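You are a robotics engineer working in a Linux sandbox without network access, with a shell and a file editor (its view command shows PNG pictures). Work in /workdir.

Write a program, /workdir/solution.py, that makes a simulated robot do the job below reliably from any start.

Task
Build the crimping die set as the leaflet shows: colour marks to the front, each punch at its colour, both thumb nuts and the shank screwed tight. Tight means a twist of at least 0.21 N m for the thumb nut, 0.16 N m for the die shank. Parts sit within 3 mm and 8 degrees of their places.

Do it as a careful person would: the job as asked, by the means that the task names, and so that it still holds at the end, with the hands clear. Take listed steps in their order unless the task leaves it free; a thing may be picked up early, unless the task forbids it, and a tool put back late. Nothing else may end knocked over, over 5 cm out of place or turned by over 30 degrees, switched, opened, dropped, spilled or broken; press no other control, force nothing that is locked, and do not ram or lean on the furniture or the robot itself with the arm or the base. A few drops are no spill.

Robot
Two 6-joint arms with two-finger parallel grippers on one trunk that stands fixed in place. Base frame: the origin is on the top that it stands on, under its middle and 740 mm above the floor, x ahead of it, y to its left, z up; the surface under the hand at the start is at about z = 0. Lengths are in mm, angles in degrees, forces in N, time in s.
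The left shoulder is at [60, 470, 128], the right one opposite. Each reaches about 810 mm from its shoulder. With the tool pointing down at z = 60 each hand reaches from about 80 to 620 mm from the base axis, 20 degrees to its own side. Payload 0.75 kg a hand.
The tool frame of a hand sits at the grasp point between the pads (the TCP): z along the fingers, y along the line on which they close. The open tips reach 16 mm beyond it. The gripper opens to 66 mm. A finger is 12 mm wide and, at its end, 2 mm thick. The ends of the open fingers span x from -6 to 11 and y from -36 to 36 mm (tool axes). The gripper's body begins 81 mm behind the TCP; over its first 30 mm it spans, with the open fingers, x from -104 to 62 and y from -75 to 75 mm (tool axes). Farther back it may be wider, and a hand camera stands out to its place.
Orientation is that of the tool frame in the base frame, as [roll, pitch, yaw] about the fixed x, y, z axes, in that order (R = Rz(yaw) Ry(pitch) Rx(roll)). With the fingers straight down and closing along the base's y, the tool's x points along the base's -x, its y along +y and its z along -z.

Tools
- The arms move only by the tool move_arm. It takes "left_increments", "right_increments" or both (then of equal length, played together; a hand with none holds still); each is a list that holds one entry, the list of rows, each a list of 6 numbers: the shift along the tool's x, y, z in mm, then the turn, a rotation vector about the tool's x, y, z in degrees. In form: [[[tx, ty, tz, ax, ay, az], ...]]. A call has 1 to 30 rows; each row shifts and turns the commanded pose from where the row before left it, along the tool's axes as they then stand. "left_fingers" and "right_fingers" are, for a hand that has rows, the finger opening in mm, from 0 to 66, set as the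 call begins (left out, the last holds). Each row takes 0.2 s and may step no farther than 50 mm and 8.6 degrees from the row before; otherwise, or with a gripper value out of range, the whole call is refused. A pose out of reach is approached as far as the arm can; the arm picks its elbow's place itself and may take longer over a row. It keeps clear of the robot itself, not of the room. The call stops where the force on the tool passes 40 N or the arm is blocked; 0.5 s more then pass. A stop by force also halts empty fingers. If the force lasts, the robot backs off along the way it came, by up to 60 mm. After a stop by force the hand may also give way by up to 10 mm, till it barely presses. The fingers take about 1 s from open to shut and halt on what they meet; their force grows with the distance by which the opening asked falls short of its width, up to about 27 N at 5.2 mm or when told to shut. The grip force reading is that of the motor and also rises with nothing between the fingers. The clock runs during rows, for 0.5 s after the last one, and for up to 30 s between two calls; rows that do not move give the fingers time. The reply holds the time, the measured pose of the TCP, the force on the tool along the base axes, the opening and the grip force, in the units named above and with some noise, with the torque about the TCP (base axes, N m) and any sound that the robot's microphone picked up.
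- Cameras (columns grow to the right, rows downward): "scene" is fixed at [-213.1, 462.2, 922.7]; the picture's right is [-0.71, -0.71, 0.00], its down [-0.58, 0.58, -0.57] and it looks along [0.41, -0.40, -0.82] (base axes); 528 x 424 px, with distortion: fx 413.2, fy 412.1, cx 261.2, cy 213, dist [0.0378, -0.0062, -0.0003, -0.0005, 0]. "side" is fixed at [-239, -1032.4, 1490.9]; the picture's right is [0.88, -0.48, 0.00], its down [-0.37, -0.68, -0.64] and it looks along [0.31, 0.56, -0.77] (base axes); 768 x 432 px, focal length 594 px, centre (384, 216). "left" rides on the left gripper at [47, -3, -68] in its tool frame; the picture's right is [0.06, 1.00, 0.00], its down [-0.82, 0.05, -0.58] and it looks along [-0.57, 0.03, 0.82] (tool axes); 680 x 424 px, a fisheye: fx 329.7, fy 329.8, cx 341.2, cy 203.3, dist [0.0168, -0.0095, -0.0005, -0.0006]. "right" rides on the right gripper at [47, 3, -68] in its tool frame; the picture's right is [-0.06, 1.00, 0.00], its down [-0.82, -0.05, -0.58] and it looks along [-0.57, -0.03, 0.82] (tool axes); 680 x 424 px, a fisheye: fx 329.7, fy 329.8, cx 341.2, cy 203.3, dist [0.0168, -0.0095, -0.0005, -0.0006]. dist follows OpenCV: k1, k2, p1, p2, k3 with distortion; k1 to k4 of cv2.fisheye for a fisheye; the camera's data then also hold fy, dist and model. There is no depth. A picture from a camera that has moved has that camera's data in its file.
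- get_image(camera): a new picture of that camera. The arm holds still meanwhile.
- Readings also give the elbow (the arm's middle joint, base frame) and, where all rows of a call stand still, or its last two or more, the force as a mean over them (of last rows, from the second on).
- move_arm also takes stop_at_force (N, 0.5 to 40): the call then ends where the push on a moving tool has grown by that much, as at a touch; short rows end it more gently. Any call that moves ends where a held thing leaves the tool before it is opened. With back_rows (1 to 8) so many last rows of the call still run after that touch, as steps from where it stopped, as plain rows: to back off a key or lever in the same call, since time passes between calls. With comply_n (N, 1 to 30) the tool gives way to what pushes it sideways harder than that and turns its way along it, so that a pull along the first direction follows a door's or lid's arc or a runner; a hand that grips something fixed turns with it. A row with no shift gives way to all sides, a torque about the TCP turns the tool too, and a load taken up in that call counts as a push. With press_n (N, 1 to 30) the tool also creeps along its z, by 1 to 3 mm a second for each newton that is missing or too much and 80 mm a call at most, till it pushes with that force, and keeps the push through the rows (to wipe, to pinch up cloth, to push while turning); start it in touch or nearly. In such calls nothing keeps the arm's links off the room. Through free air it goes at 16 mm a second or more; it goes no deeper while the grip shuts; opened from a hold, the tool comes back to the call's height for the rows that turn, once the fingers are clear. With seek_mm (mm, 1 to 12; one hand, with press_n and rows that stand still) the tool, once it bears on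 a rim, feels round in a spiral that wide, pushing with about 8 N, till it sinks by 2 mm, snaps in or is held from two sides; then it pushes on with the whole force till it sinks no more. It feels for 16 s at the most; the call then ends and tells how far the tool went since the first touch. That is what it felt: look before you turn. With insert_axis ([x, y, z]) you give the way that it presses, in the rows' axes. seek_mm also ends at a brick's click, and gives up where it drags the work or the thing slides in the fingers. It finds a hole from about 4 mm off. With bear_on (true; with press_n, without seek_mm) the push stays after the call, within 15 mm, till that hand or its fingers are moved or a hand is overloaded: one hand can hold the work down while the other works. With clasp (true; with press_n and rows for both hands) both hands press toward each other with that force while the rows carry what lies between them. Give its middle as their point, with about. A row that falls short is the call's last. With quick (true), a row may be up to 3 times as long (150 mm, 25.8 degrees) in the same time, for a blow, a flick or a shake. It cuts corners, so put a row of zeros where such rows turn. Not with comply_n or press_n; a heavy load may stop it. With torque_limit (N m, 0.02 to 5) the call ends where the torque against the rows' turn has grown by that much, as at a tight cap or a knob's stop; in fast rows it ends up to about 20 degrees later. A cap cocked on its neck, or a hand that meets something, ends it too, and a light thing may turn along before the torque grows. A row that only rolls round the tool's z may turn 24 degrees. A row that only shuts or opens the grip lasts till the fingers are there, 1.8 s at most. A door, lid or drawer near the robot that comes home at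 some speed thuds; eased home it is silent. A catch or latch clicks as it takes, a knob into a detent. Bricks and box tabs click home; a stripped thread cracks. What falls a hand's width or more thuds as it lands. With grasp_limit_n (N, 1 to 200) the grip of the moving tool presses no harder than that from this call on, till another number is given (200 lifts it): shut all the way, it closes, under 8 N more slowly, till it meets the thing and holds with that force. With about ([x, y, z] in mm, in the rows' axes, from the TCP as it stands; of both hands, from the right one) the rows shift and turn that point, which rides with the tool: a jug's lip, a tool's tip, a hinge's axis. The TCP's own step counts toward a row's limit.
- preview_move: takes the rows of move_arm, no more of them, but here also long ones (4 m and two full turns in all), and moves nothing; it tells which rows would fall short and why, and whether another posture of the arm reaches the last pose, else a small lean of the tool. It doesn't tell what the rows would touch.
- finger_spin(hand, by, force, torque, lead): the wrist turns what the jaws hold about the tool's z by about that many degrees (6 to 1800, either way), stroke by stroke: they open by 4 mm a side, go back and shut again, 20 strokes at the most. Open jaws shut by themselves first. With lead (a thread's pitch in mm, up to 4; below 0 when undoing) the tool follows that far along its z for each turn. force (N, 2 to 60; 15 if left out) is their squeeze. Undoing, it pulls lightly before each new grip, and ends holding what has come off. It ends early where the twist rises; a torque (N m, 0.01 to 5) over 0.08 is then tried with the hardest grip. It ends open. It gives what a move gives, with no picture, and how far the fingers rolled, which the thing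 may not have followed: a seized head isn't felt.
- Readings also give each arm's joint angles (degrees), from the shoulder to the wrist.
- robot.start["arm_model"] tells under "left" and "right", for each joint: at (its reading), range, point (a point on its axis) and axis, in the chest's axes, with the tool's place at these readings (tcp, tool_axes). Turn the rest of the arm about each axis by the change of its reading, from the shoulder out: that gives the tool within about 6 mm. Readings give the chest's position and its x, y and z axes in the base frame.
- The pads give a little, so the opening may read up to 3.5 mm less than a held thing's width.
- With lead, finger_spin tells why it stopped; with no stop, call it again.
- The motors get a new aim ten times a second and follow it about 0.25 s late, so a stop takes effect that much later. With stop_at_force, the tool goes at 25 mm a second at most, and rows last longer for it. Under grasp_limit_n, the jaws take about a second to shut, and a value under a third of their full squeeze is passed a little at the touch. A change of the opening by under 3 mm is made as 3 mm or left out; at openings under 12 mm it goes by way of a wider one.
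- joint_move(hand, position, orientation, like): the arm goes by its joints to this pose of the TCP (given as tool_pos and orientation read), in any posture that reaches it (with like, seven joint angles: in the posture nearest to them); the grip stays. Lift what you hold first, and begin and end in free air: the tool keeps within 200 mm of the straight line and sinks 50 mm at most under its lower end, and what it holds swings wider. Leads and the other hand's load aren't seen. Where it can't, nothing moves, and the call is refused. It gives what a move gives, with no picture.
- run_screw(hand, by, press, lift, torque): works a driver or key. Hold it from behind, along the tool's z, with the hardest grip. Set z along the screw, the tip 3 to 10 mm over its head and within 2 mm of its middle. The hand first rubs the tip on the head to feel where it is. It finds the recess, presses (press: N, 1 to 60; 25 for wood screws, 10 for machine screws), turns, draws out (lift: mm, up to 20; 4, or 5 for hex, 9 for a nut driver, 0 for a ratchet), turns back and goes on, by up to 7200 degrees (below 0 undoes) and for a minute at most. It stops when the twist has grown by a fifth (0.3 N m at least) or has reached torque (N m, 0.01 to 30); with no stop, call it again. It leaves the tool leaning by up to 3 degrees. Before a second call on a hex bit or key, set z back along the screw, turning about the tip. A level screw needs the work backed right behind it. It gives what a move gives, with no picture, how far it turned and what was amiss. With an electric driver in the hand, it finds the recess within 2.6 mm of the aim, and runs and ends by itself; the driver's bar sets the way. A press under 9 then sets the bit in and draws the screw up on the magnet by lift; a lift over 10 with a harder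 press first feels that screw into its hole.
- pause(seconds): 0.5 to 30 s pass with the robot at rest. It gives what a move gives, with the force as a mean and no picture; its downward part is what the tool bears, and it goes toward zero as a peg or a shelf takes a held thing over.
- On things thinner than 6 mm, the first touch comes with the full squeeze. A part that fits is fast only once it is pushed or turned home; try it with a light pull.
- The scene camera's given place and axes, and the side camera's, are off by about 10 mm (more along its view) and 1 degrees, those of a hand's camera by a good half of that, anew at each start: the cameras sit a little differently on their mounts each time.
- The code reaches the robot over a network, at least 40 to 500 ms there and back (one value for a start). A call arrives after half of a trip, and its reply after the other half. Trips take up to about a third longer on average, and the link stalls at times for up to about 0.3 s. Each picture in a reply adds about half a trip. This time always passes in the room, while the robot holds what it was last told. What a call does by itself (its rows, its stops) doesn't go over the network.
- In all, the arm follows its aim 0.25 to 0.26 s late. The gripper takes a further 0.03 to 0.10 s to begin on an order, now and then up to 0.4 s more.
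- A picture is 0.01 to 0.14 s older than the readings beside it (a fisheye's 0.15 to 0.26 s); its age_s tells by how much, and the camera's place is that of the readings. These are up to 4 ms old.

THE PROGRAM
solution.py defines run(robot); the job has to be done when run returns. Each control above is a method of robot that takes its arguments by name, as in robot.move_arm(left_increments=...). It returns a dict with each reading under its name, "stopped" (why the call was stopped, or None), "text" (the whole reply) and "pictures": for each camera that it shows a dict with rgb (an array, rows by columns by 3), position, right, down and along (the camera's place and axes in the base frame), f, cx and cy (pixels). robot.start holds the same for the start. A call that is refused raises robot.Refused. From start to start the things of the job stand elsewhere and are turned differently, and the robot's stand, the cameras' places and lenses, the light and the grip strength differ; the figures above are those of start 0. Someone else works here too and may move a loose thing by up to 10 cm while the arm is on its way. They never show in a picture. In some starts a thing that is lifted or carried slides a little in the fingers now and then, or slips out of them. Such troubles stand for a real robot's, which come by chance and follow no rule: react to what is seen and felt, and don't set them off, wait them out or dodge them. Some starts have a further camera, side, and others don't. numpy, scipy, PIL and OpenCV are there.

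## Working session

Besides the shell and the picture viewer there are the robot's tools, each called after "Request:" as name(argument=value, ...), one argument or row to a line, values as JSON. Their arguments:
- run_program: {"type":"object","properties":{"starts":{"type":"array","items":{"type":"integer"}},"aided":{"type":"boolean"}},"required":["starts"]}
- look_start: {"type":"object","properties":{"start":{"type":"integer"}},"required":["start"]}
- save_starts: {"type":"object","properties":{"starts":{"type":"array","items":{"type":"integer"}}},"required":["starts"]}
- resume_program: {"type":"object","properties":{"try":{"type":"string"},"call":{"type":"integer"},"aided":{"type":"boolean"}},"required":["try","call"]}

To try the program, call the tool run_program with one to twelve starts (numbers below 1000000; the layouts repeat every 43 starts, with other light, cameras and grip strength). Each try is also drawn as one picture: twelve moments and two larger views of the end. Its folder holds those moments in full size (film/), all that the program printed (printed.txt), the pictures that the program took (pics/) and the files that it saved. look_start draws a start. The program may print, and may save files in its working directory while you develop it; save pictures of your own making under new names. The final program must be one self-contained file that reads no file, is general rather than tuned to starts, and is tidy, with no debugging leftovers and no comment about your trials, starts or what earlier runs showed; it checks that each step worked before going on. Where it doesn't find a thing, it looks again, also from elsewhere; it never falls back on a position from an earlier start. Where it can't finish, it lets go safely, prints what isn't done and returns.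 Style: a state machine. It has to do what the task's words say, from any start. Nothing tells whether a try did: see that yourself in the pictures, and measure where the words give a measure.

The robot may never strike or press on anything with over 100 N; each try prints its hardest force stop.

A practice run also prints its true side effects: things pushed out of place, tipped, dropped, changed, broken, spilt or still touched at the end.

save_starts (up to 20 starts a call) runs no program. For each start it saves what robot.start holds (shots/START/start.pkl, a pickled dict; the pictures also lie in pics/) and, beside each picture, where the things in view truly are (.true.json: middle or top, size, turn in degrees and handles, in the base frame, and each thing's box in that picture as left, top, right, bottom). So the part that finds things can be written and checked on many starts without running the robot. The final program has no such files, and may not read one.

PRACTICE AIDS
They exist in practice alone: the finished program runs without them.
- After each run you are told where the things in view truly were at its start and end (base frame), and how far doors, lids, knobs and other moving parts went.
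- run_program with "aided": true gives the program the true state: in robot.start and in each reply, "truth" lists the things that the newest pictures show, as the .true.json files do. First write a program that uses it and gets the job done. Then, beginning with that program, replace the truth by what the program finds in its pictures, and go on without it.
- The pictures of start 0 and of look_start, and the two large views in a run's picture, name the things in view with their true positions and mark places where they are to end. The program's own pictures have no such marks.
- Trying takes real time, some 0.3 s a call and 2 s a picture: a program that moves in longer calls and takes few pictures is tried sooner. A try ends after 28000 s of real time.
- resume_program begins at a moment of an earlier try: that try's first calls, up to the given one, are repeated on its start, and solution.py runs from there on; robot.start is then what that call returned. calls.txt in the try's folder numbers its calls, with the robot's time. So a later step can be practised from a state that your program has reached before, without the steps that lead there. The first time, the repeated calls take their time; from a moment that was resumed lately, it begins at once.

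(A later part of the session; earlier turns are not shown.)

View /workdir/tmp/l.png

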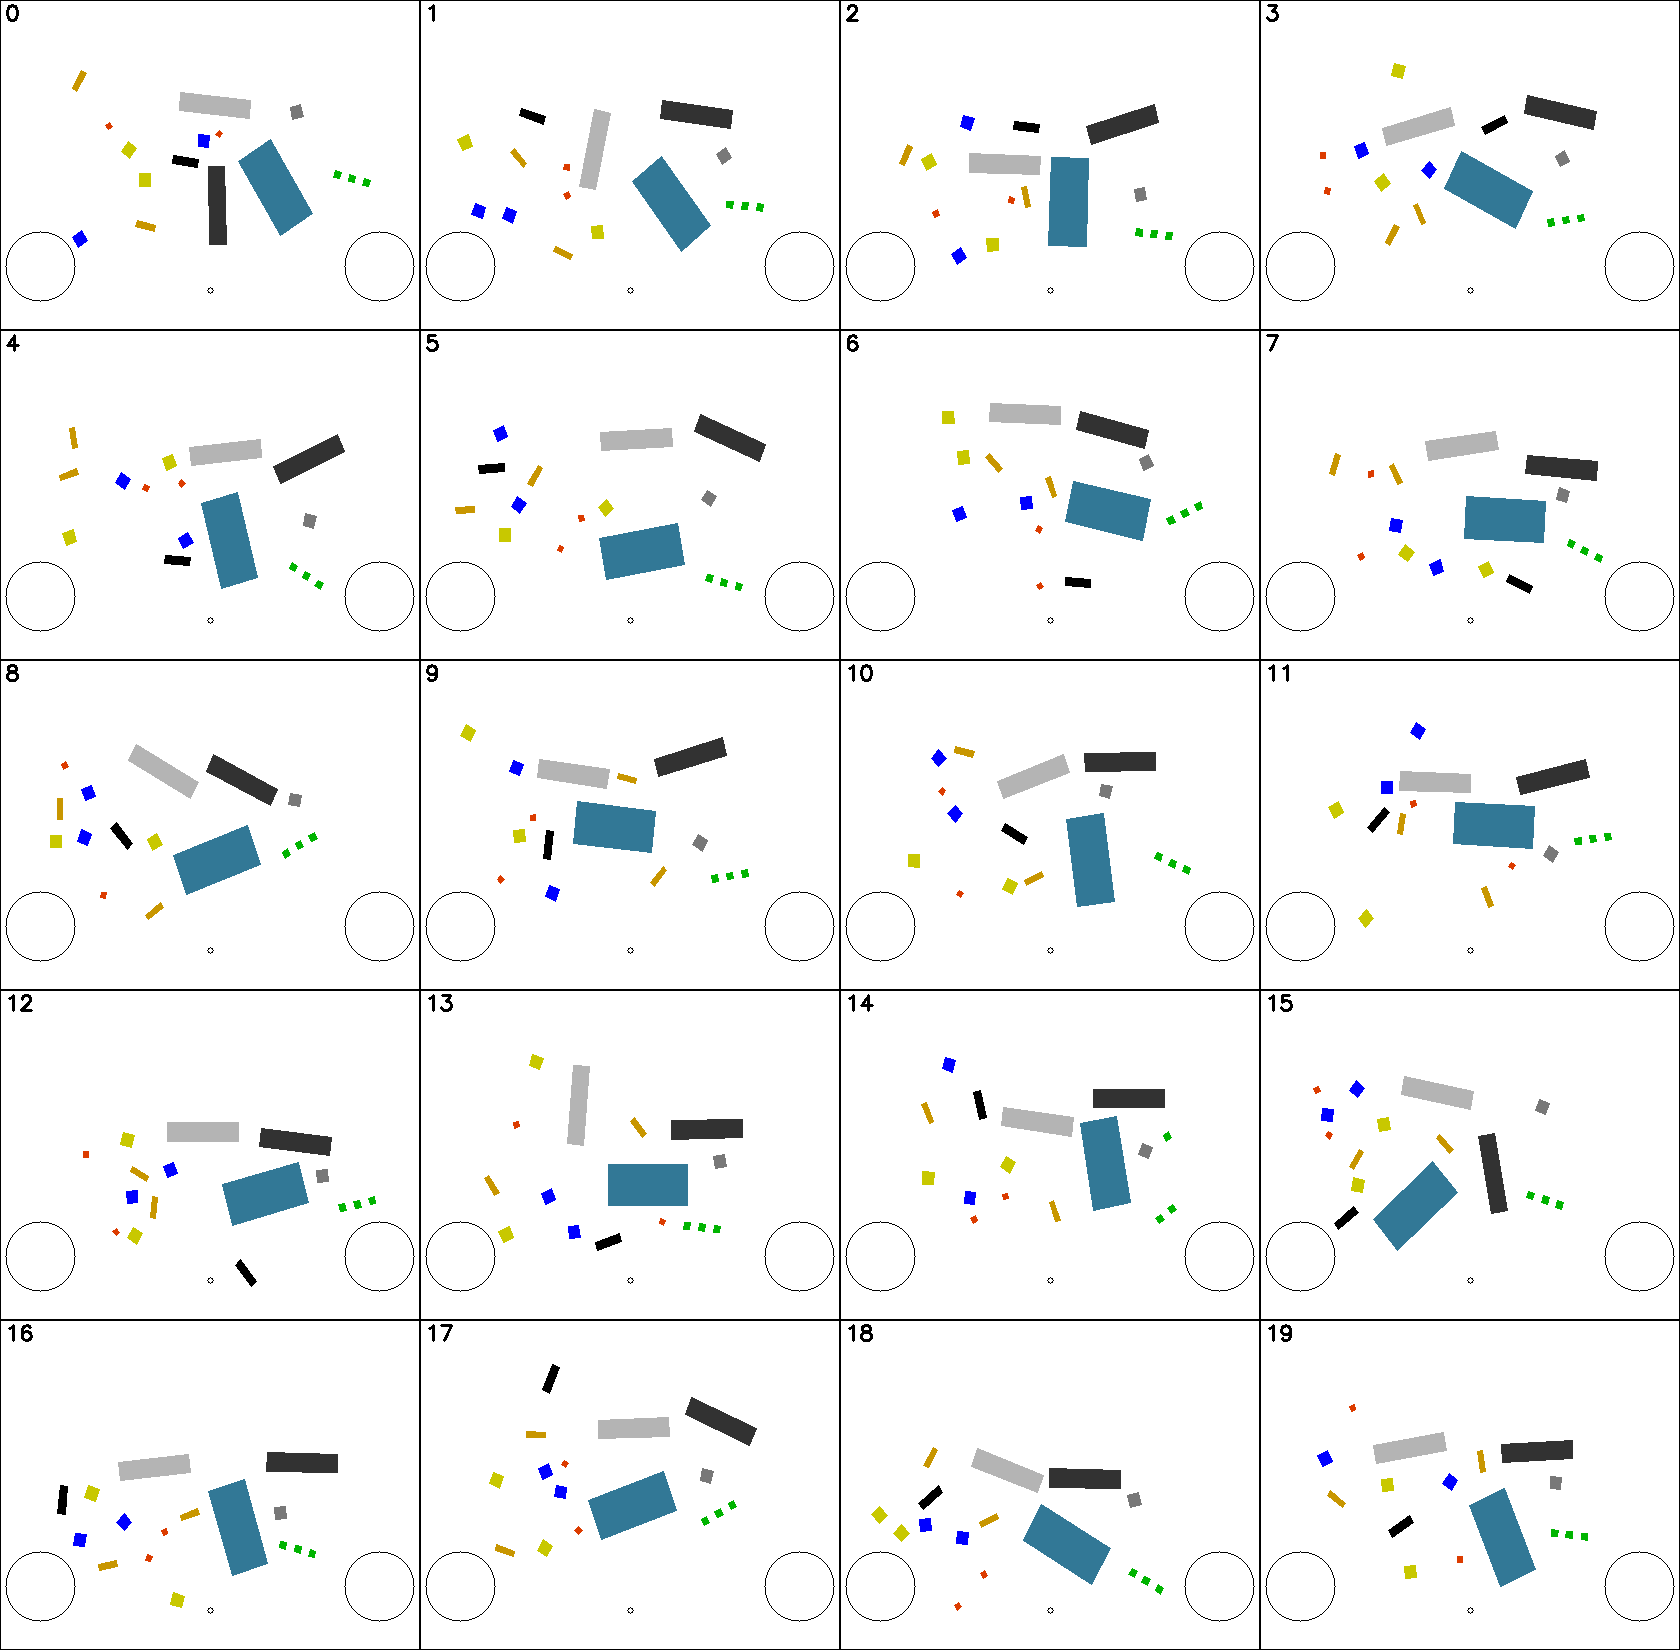

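```bash
cd /workdir; cat > solution.py <<'E'
import numpy as np, time, cv2, os, sys
from scipy.spatial.transform import Rotation as Rot
def pose(r,h):
    return np.array(r[h+'_tool_pos'],float), Rot.from_euler('xyz',r[h+'_orientation'],degrees=True).as_matrix()
def run(robot):
    print(os.getcwd(), sys.version, os.cpu_count(), [m for m in dir(robot) if not m.startswith('_')])
    st={'r':robot.start}
    cmd={h:pose(robot.start,h) for h in('left','right')}
    def go(h,p,R,f=None,hold=0):
        p0,R0=cmd[h]
        rv=Rot.from_matrix(R0.T@R).as_rotvec()
        n=int(max(1,np.ceil(np.linalg.norm(p-p0)/30),np.ceil(np.degrees(np.linalg.norm(rv))/7)))
        rows=[];Rc=R0
        for i in range(n):
            rows.append([*(Rc.T@(p-p0)/n),*np.degrees(rv/n)]);Rc=Rc@Rot.from_rotvec(rv/n).as_matrix()
        rows+=[[0]*6]*hold
        k={h+'_increments':[[list(map(float,r)) for r in rows]]}
        if f is not None:k[h+'_fingers']=f
        t=time.time()
        r=robot.move_arm(**k);cmd[h]=(p,R)
        pm,Rm=pose(r,h)
        print('go',h,p,'err',(pm-p).round(1),np.degrees(Rot.from_matrix(Rm@R.T).as_rotvec()).round(2),'t',r['t'],'real',round(time.time()-t,2),r['stopped'],list(r.get('pictures',{})),r[h+'_wrist_force'])
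        return r
    def ori(yaw,tilt):
        return Rot.from_euler('z',yaw,degrees=True).as_matrix()@Rot.from_euler('y',-tilt,degrees=True).as_matrix()@np.diag([-1.,1,-1])
    def pic(h):
        t=time.time();r=robot.get_image(camera=h);print('pic',time.time()-t,r['t'],r[h+'_tool_pos'],r[h+'_orientation']);return r
    r=go('left',np.array([394,470,250.]),ori(0,0));print(r['text'],r.keys())
    r=pic('left');print(r['text'],r.keys())
    for i in range(3): go('left',np.array([394,470,250.]),ori(0,0))
    go('left',np.array([400,200,250.]),ori(0,0));pic('left')
    for y in (150,50,-50):
        go('left',np.array([450,y,230.]),ori(0,55));pic('left')
        go('left',np.array([490,y,230.]),ori(0,75));pic('left')
        go('left',np.array([490,y,140.]),ori(0,60));pic('left')
    go('left',np.array([400,200,250.]),ori(0,0))
    go('right',np.array([300,-250,220.]),ori(0,20));pic('right')
    go('right',np.array([270,-180,180.]),ori(30,20));pic('right')
    go('right',np.array([270,-180,180.]),ori(100,20));pic('right')
E
```

```text
(no output)
```

Request:
run_program(
  starts=[0],
  aided=true,
)

```text
start 0: the program crashed; ended at 1 s after 2 calls; force stops 0; side effects: none; picture: runs/003_start0/film.png
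truly, at the start (base frame, mm): die shoe middle [256.0, -182.0, 63.0], turned 32.0 degrees; anvil middle [321.0, 69.0, 12.0], turned -99.0 degrees; strip guide middle [160.0, 179.0, 10.0], turned 76.0 degrees; stop post middle [390.0, -26.0, 20.0], turned -41.0 degrees; die spring middle [373.0, 17.0, 25.0], turned 176.0 degrees; guide bush middle [350.0, 225.0, 14.0], turned -38.0 degrees; strip guide middle [523.0, 363.0, 10.0], turned 151.0 degrees; stop post middle [410.0, 280.0, 20.0], turned -51.0 degrees; die spring middle [128.0, 361.0, 25.0], turned -56.0 degrees; guide bush middle [275.0, 180.0, 14.0], turned 179.0 degrees; punch plate middle [461.0, -14.0, 6.0], turned 84.0 degrees; wire punch middle [268.0, -435.0, 26.0], turned -104.0 degrees; sleeve punch middle [288.0, -354.0, 26.0], turned -104.0 degrees; trim punch middle [278.0, -394.0, 26.0], turned -104.0 degrees; top plate middle [211.0, -20.0, 11.0], turned -179.0 degrees; thumb nut middle [445.0, -241.0, 8.0], turned -76.0 degrees
truly, at the end (base frame, mm): die shoe middle [256.0, -182.0, 63.0], turned 32.0 degrees; anvil middle [321.0, 69.0, 12.0], turned -99.0 degrees; strip guide middle [160.0, 179.0, 10.0], turned 76.0 degrees; stop post middle [390.0, -26.0, 20.0], turned -41.0 degrees; die spring middle [373.0, 17.0, 25.0], turned 176.0 degrees; guide bush middle [350.0, 225.0, 14.0], turned -38.0 degrees; strip guide middle [523.0, 363.0, 10.0], turned 151.0 degrees; stop post middle [410.0, 280.0, 20.0], turned -51.0 degrees; die spring middle [128.0, 361.0, 25.0], turned -56.0 degrees; guide bush middle [275.0, 180.0, 14.0], turned 179.0 degrees; punch plate middle [461.0, -14.0, 6.0], turned 84.0 degrees; wire punch middle [268.0, -435.0, 26.0], turned -104.0 degrees; sleeve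 punch middle [288.0, -354.0, 26.0], turned -104.0 degrees; trim punch middle [278.0, -394.0, 26.0], turned -104.0 degrees; top plate middle [211.0, -20.0, 11.0], turned -179.0 degrees; thumb nut middle [445.0, -241.0, 8.0], turned -76.0 degrees
/workdir/runs/003_start0 3.13.15 (main, Aug  5 2026, 12:25:43) [GCC 15.3.0] 2 ['Refused', 'start']
go left [394. 470. 250.] err [-0.4  1.2 -6.8] [ 0.   1.2 -0.1] t 1.0 real 0.5 None [] [-0.2, 2.1, -2.6]
t: 1.0
left_tool_pos: [393.6, 471.2, 243.2]
left_orientation: [180.0, -1.2, 179.9]
left_wrist_force: [-0.2, 2.1, -2.6]
left_torque: [-0.03, -0.07, -0.02]
left_finger_gap: 66.0
left_grasp_force: 0.1
left_joint angles: [-0.2, -4.1, 0.0, 91.9, 0.0, 93.4, -0.4]
left_elbow: [98.0, 470.2, 432.1]
right_tool_pos: [393.6, -470.1, 201.7]
right_orientation: [-179.9, -1.4, -179.6]
right_wrist_force: [-1.1, -0.3, -0.5]
right_torque: [-0.02, -0.07, 0.0]
right_finger_gap: 66.0
right_grasp_force: 0.1
right_joint angles: [0.0, -3.7, 0.0, 99.4, -0.1, 85.7, -0.4]
right_elbow: [99.8, -470.1, 430.9]
left joints allow a turn about the tool's z of: [170.0, -170.0]
chest position: [-0.1, -0.1, 127.9]
chest axes: [[1.0, 0.0, 0.0], [0.0, 1.0, 0.0], [0.0, 0.0, 1.0]] dict_keys(['stopped', 'text', 't', 'left_tool_pos', 'left_orientation', 'left_wrist_force', 'left_torque', 'left_finger_gap', 'left_grasp_force', 'left_joint angles', 'left_elbow', 'right_tool_pos', 'right_orientation', 'right_wrist_force', 'right_torque', 'right_finger_gap', 'right_grasp_force', 'right_joint angles', 'right_elbow', "left joints allow a turn about the tool's z of", 'chest position', 'chest axes', 'truth', 'pictures'])
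Traceback (most recent call last):
  File "solution.py", line 29, in run
    r=pic('left');print(r['text'],r.keys())
  File "solution.py", line 27, in pic
    t=time.time();r=robot.get_image(camera=h);print('pic',time.time()-t,r['t'],r[h+'_tool_pos'],r[h+'_orientation']);return r
                                                                        ~^^^^^
KeyError: 't'
```

```bash
cd /workdir; sed -i "s/print('pic',time.time()-t,r\['t'\],r\[h+'_tool_pos'\],r\[h+'_orientation'\])/print('pic',time.time()-t,r['pictures'][h]['position'])/" solution.py; ls runs/003_start0 runs/003_start0/*/; cat runs/003_start0/calls.txt
```

```text
runs/003_start0:
calls.txt
film
film.png
pics
printed.txt
solution.py

runs/003_start0/film/:
00_0s.png
01_0s.png
02_0s.png
03_0s.png
04_0s.png
05_0s.png
06_1s.png
07_1s.png
08_1s.png
09_1s.png
10_1s.png
11_1s.png

runs/003_start0/pics/:
000_left.json
000_left.png
000_right.json
000_right.png
000_scene.json
000_scene.png
000_side.json
000_side.png
002_left.json
002_left.png
1 1.0 s move_arm
2 1.1 s get_image
```

Request:
run_program(
  starts=[0],
  aided=true,
)

```text
start 0: the program ran to its end; ended at 30 s after 32 calls; force stops 0; side effects: none; picture: runs/004_start0/film.png
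truly, at the start (base frame, mm): die shoe middle [256.0, -182.0, 63.0], turned 32.0 degrees; anvil middle [321.0, 69.0, 12.0], turned -99.0 degrees; strip guide middle [160.0, 179.0, 10.0], turned 76.0 degrees; stop post middle [390.0, -26.0, 20.0], turned -41.0 degrees; die spring middle [373.0, 17.0, 25.0], turned 176.0 degrees; guide bush middle [350.0, 225.0, 14.0], turned -38.0 degrees; strip guide middle [523.0, 363.0, 10.0], turned 151.0 degrees; stop post middle [410.0, 280.0, 20.0], turned -51.0 degrees; die spring middle [128.0, 361.0, 25.0], turned -56.0 degrees; guide bush middle [275.0, 180.0, 14.0], turned 179.0 degrees; punch plate middle [461.0, -14.0, 6.0], turned 84.0 degrees; wire punch middle [268.0, -435.0, 26.0], turned -104.0 degrees; sleeve punch middle [288.0, -354.0, 26.0], turned -104.0 degrees; trim punch middle [278.0, -394.0, 26.0], turned -104.0 degrees; top plate middle [211.0, -20.0, 11.0], turned -179.0 degrees; thumb nut middle [445.0, -241.0, 8.0], turned -76.0 degrees
truly, at the end (base frame, mm): die shoe middle [256.0, -182.0, 63.0], turned 32.0 degrees; anvil middle [321.0, 69.0, 12.0], turned -99.0 degrees; strip guide middle [160.0, 179.0, 10.0], turned 76.0 degrees; stop post middle [390.0, -26.0, 20.0], turned -41.0 degrees; die spring middle [373.0, 17.0, 25.0], turned 176.0 degrees; guide bush middle [350.0, 225.0, 14.0], turned -38.0 degrees; strip guide middle [523.0, 363.0, 10.0], turned 151.0 degrees; stop post middle [410.0, 280.0, 20.0], turned -51.0 degrees; die spring middle [128.0, 361.0, 25.0], turned -56.0 degrees; guide bush middle [275.0, 180.0, 14.0], turned 179.0 degrees; punch plate middle [461.0, -14.0, 6.0], turned 84.0 degrees; wire punch middle [268.0, -435.0, 26.0], turned -104.0 degrees; sleeve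 punch middle [288.0, -354.0, 26.0], turned -104.0 degrees; trim punch middle [278.0, -394.0, 26.0], turned -104.0 degrees; top plate middle [211.0, -20.0, 11.0], turned -179.0 degrees; thumb nut middle [445.0, -241.0, 8.0], turned -76.0 degrees
453071594238 [347.1 468.6 312.5]
taken dict_keys(['stopped', 'text', 'taken', 'truth', 'pictures'])
go left [394. 470. 250.] err [-0.6  1.2 -5.6] [ 0.   1.2 -0.1] t 1.9 real 0.41 None [] [-0.6, 0.0, -2.1]
go left [394. 470. 250.] err [-0.5  1.1 -5.3] [ 0.   1.1 -0.1] t 2.7 real 0.36 None [] [0.5, 0.4, -2.0]
go left [394. 470. 250.] err [-0.4  1.1 -5.1] [ 0.   1.1 -0.1] t 3.5 real 0.37 None [] [0.3, -0.5, -2.9]
go left [400. 200. 250.] err [-0.7  0.8 -1.7] [ 0.7  0.1 -0.4] t 6.1 real 1.2 None [] [-3.9, 3.2, -2.6]
pic 0.9296455383300781 [351.8 197.4 316.4]
go left [450. 150. 230.] err [ 1.4  1.7 -0.2] [ 0.46 -0.    0.46] t 8.5 real 1.0 None [] [0.9, -1.6, 1.9]
pic 0.7049703598022461 [368.  148.2 230. ]
go left [490. 150. 230.] err [-1.2 -1.9  1.3] [ 0.18 -0.1  -0.12] t 9.8 real 0.55 None [] [-0.2, -1.1, 1.4]
pic 0.7428083419799805 [410.4 145.5 203.1]
go left [490. 150. 140.] err [-0.1 -0.7  1.2] [ 0.54 -0.8  -0.04] t 11.1 real 0.56 None [] [-1.6, 1.0, 0.5]
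pic 0.7022237777709961 [406.9 146.6 132.9]
go left [450.  50. 230.] err [ 0.2  2.9 -6.3] [ 1.08 -0.42 -0.04] t 12.9 real 0.81 None [] [-3.3, 5.4, -1.7]
pic 0.8361728191375732 [366.1  49.6 224.6]
go left [490.  50. 230.] err [-0.8 -0.9  0. ] [ 0.26 -0.1  -0.03] t 14.2 real 0.58 None [] [0.4, -1.0, 1.9]
pic 0.7442874908447266 [410.4  46.8 202. ]
go left [490.  50. 140.] err [ 0.1 -0.9  2.1] [ 0.15 -0.9  -0.04] t 15.5 real 0.62 None [] [-0.6, -0.1, 1.4]
pic 0.6813228130340576 [406.4  46.5 133.7]
go left [450. -50. 230.] err [ 2.1  2.2 -7.6] [ 1.31 -0.32  0.19] t 17.4 real 0.84 None [] [-2.0, 3.9, 0.3]
pic 0.8525278568267822 [368.4 -51.3 222.4]
go left [490. -50. 230.] err [  1.   -2.1 -21.9] [2.02 0.57 0.03] t 18.9 real 0.6 None [] [4.5, -10.3, 0.5]
pic 0.6648571491241455 [411.7 -53.5 180.6]
go left [490. -50. 140.] err [ 0.3  1.  -2.5] [ 0.59 -0.61 -0.16] t 20.4 real 0.7 None [] [-0.3, -1.0, 2.0]
pic 0.7634825706481934 [406.8 -51.4 129. ]
go left [400. 200. 250.] err [  1.2   0.2 -12.3] [1.3 0.3 0.1] t 23.2 real 1.18 None [] [1.2, 0.1, -1.6]
go right [ 300. -250.  220.] err [-1.3 -3.8 -4.2] [-0.85 -0.    0.19] t 25.6 real 1.23 None [] [-1.2, -4.2, -2.2]
pic 0.7292807102203369 [ 232.  -249.2  264.6]
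go right [ 270. -180.  180.] err [ 3.4 -1.2  1.1] [-0.17 -1.02 -0.64] t 27.4 real 0.7 None [] [0.1, 0.2, 1.7]
pic 0.8326404094696045 [ 213.  -210.6  228.9]
go right [ 270. -180.  180.] err [-1.6 -2.6 -5.1] [-1.17 -0.3  -0.43] t 30.3 real 1.2 None [] [-3.8, -1.4, -0.6]
pic 0.9846584796905518 [ 277.6 -247.9  225.2]
```

```bash
cd /workdir; ls runs/004_start0/pics | grep png; cat > tmp/mont.py <<'E'
import cv2,sys,numpy as np
# usage: mont.py out cols scale files...
out,cols,sc=sys.argv[1],int(sys.argv[2]),float(sys.argv[3])
ims=[]
for f in sys.argv[4:]:
    im=cv2.imread(f); im=cv2.resize(im,None,fx=sc,fy=sc,interpolation=cv2.INTER_CUBIC if sc>1 else cv2.INTER_AREA)
    cv2.putText(im,f.split('/')[-1][:-4],(5,18),0,0.55,(0,255,255),2); ims.append(im)
H=max(i.shape[0] for i in ims);W=max(i.shape[1] for i in ims)
ims=[cv2.copyMakeBorder(i,0,H-i.shape[0],0,W-i.shape[1],0) for i in ims]
while len(ims)%cols: ims.append(np.zeros_like(ims[0]))
cv2.imwrite(out,np.vstack([np.hstack(ims[i:i+cols]) for i in range(0,len(ims),cols)]))
E
python3 tmp/mont.py tmp/a.png 3 0.8 runs/004_start0/pics/0{09,11,13,15,17,19,21,23,25}_left.png
```

```text
000_left.png
000_right.png
000_scene.png
000_side.png
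002_left.png
008_left.png
010_left.png
012_left.png
014_left.png
017_left.png
019_left.png
021_left.png
024_left.png
026_left.png
028_left.png
032_right.png
034_right.png
037_right.png[ WARN:0@0.008] global loadsave.cpp:275 findDecoder imread_('runs/004_start0/pics/009_left.png'): can't open/read file: check file path/integrity
Traceback (most recent call last):
  File "/workdir/tmp/mont.py", line 6, in <module>
    im=cv2.imread(f); im=cv2.resize(im,None,fx=sc,fy=sc,interpolation=cv2.INTER_CUBIC if sc>1 else cv2.INTER_AREA)
                         ~~~~~~~~~~^^^^^^^^^^^^^^^^^^^^^^^^^^^^^^^^^^^^^^^^^^^^^^^^^^^^^^^^^^^^^^^^^^^^^^^^^^^^^^^
cv2.error: OpenCV(4.12.0) /io/opencv/modules/imgproc/src/resize.cpp:4208: error: (-215:Assertion failed) !ssize.empty() in function 'resize'
```

View /workdir/tmp/a.png

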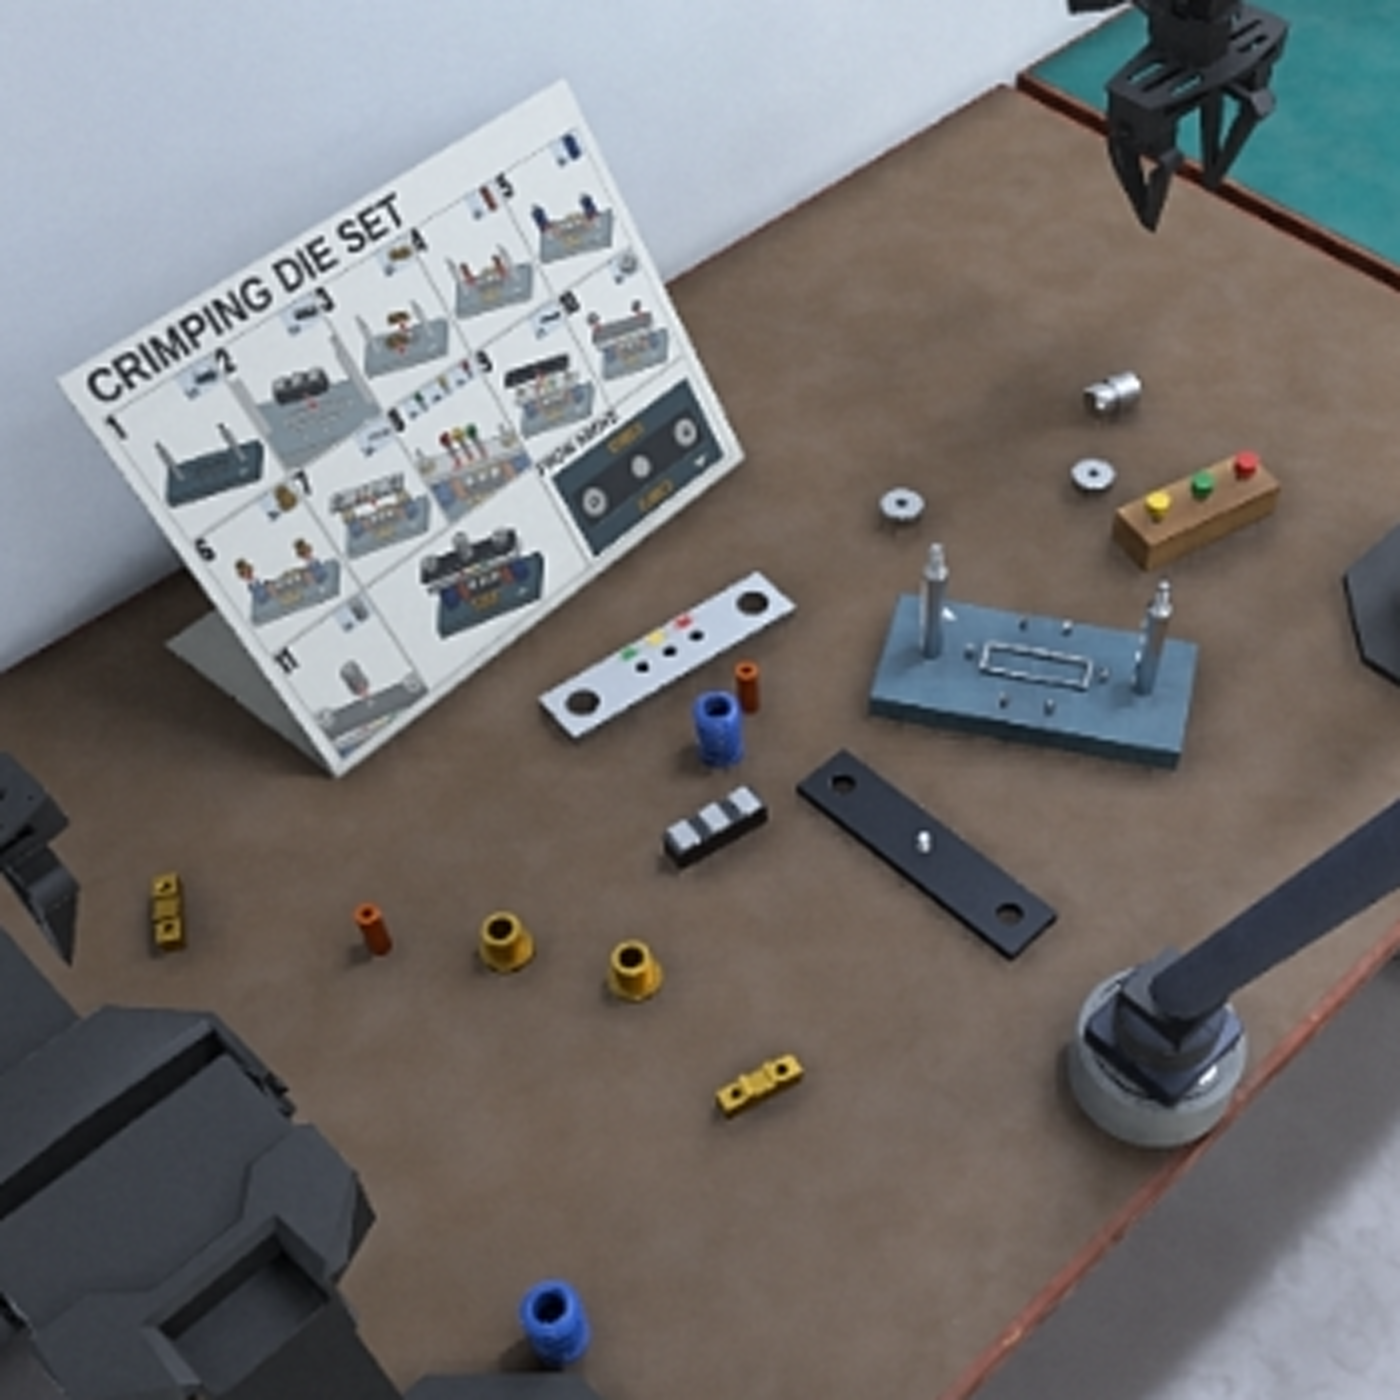

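```bash
cd /workdir; python3 tmp/mont.py tmp/b.png 3 0.8 runs/004_start0/pics/0{10,12,14,17,19,21}_left.png runs/004_start0/pics/0{32,34,37}_right.png
```

```text
(no output)
```

View /workdir/tmp/b.png

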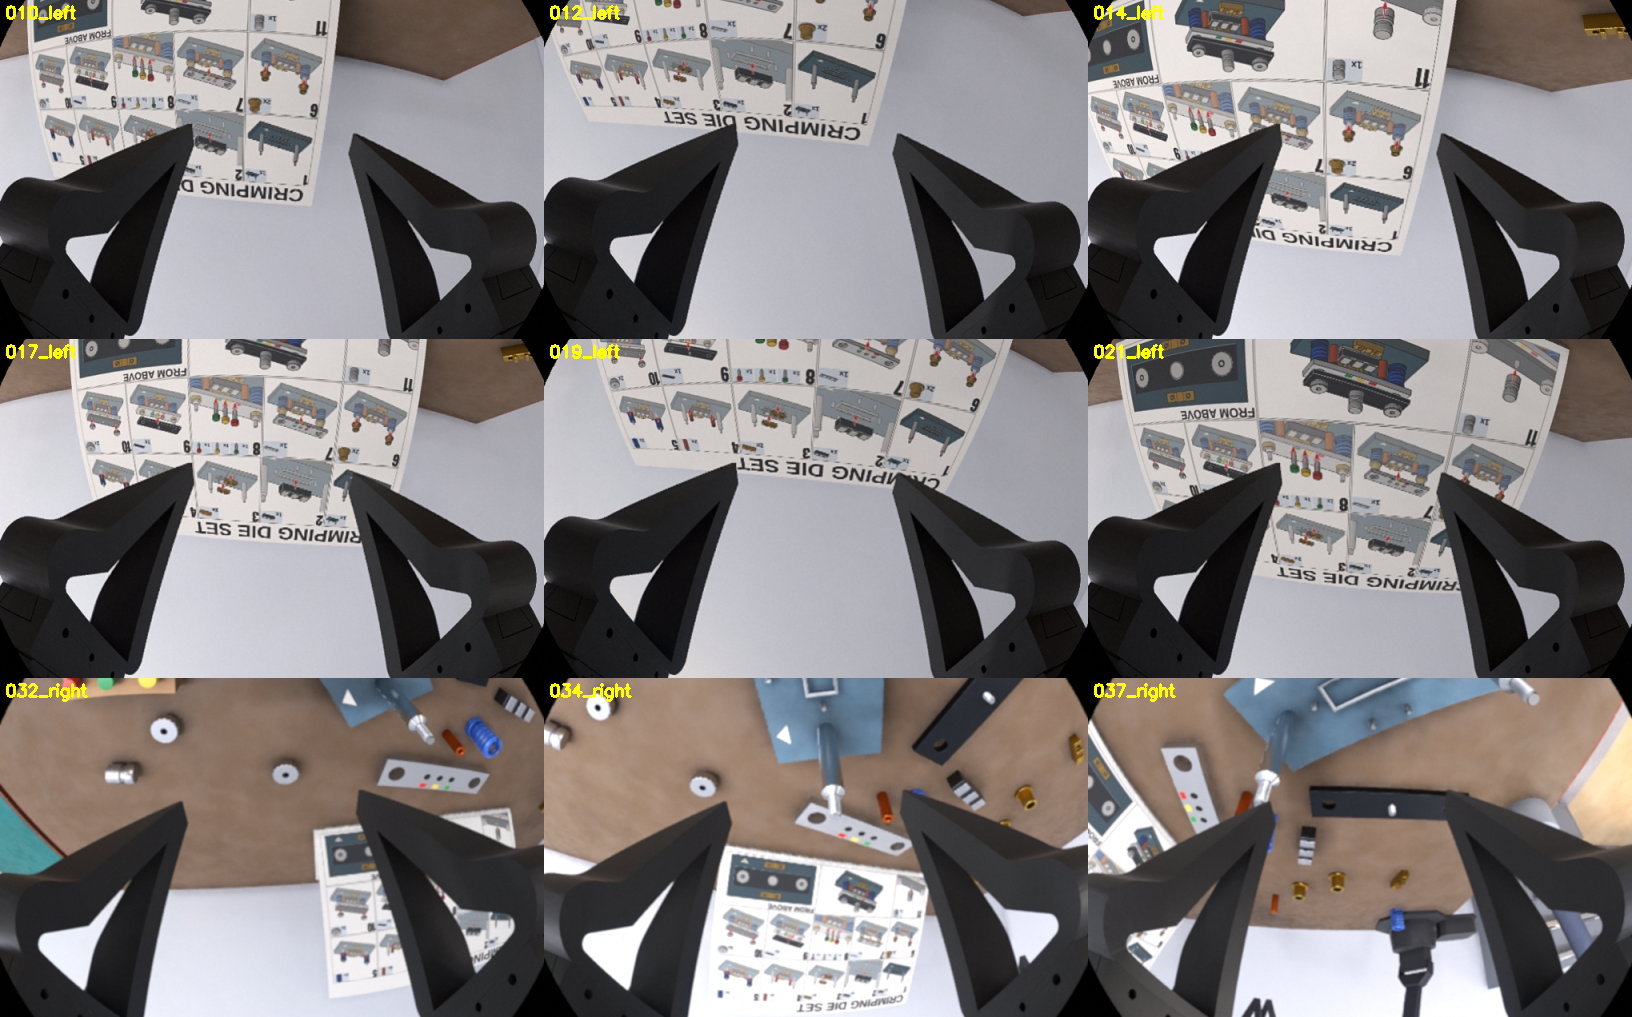

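```bash
cd /workdir; python3 -c "
import cv2,numpy as np
a=cv2.imread('runs/004_start0/pics/021_left.png')[0:215,40:620][::-1,::-1]
b=cv2.imread('runs/004_start0/pics/019_left.png')[0:190,40:620][::-1,::-1]
cv2.imwrite('tmp/b.png',cv2.resize(np.vstack([b,a]),None,fx=3,fy=3,interpolation=cv2.INTER_LANCZOS4))"
```

```text
(no output)
```

View /workdir/tmp/b.png

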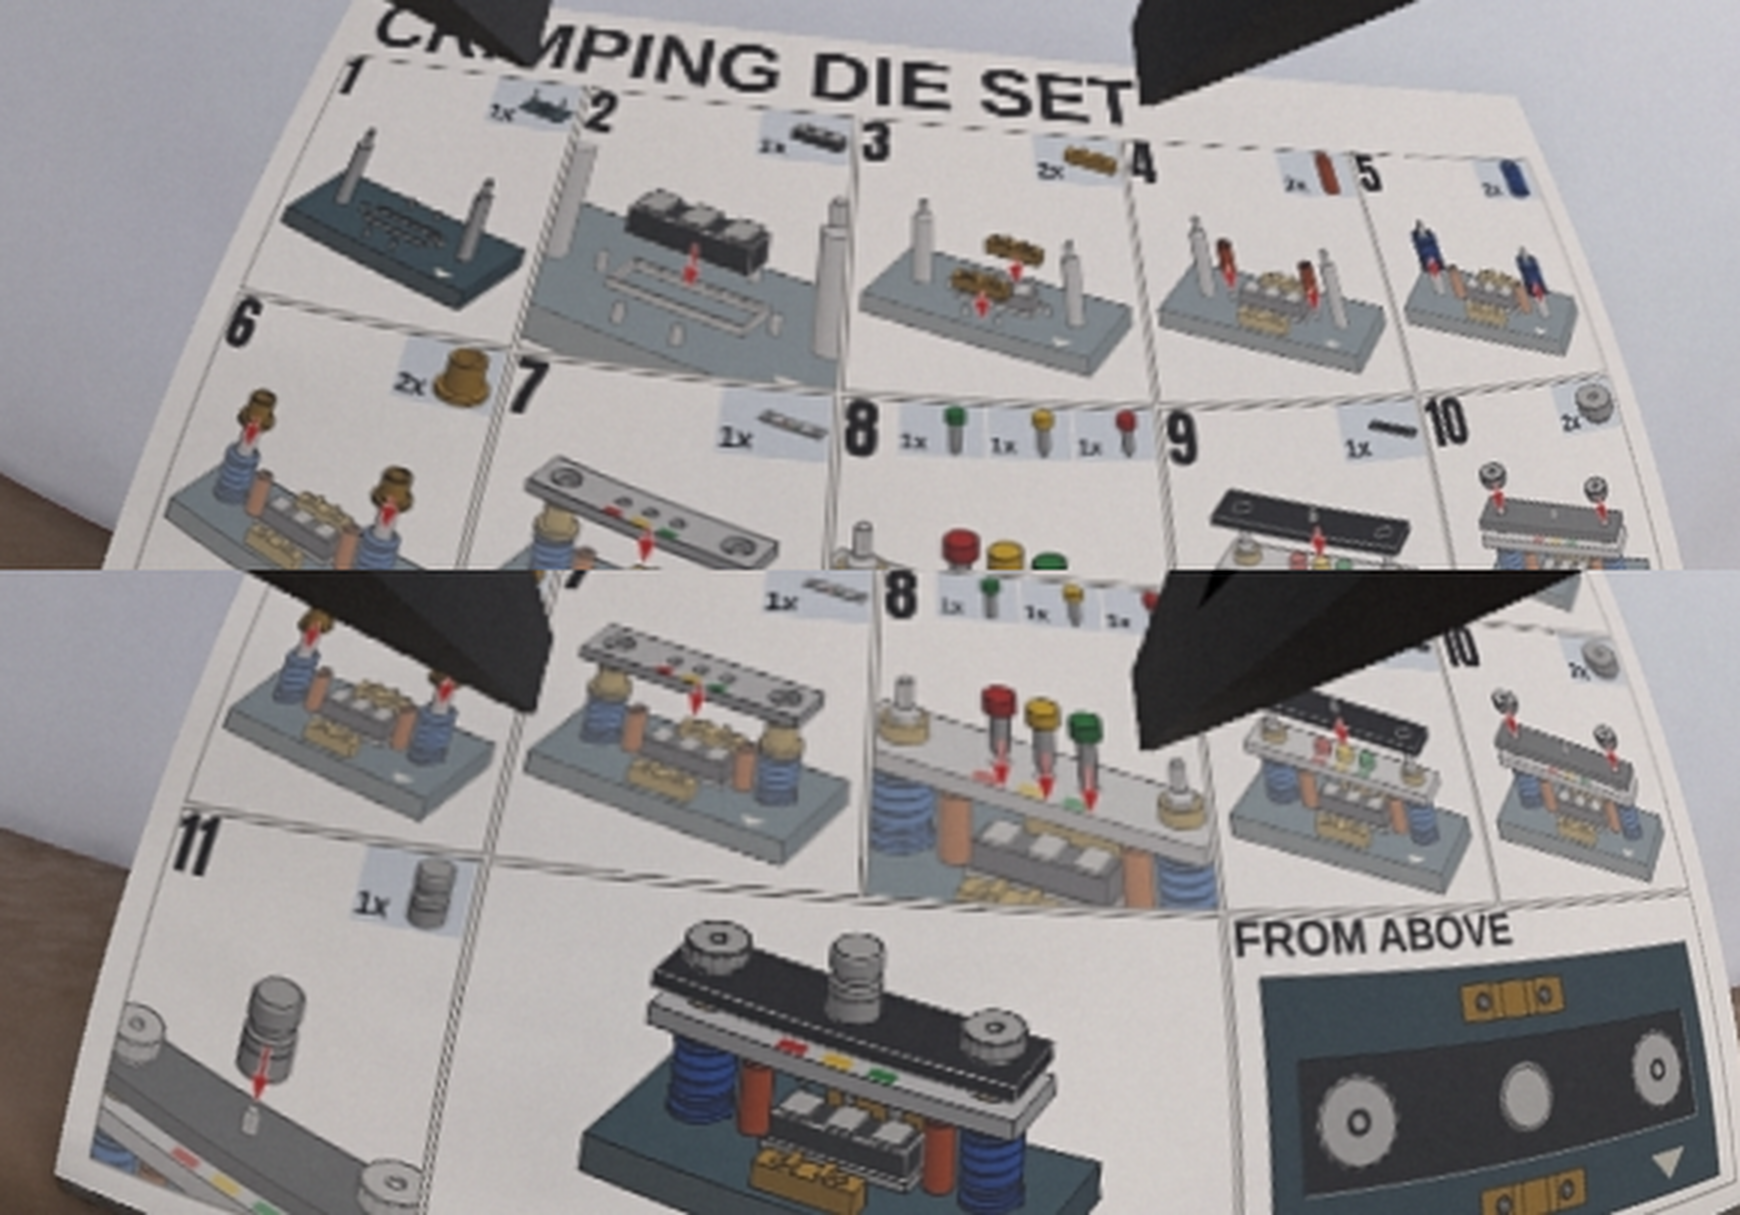

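```bash
cd /workdir; python3 -c "
import cv2,numpy as np
ims=[]
for i in range(1,26):
    im=cv2.imread(f'shots/{i}/pics/000_right.png')[0:260]
    im=cv2.resize(im,None,fx=0.62,fy=0.62,interpolation=cv2.INTER_AREA);cv2.putText(im,str(i),(5,150),0,0.6,(0,255,255),2);ims.append(im)
cv2.imwrite('tmp/b.png',np.vstack([np.hstack(ims[i*4:i*4+4]) for i in range(6)]))
ims=[]
for i in range(12,26):
    im=cv2.imread(f'shots/{i}/pics/000_scene.png')
    im=cv2.resize(im,None,fx=0.8,fy=0.8,interpolation=cv2.INTER_AREA);cv2.putText(im,str(i),(5,20),0,0.6,(0,255,255),2);ims.append(im)
ims+=[ims[0]*0]*2
cv2.imwrite('tmp/c.png',np.vstack([np.hstack(ims[i*4:i*4+4]) for i in range(4)]))
"
```

```text
(no output)
```

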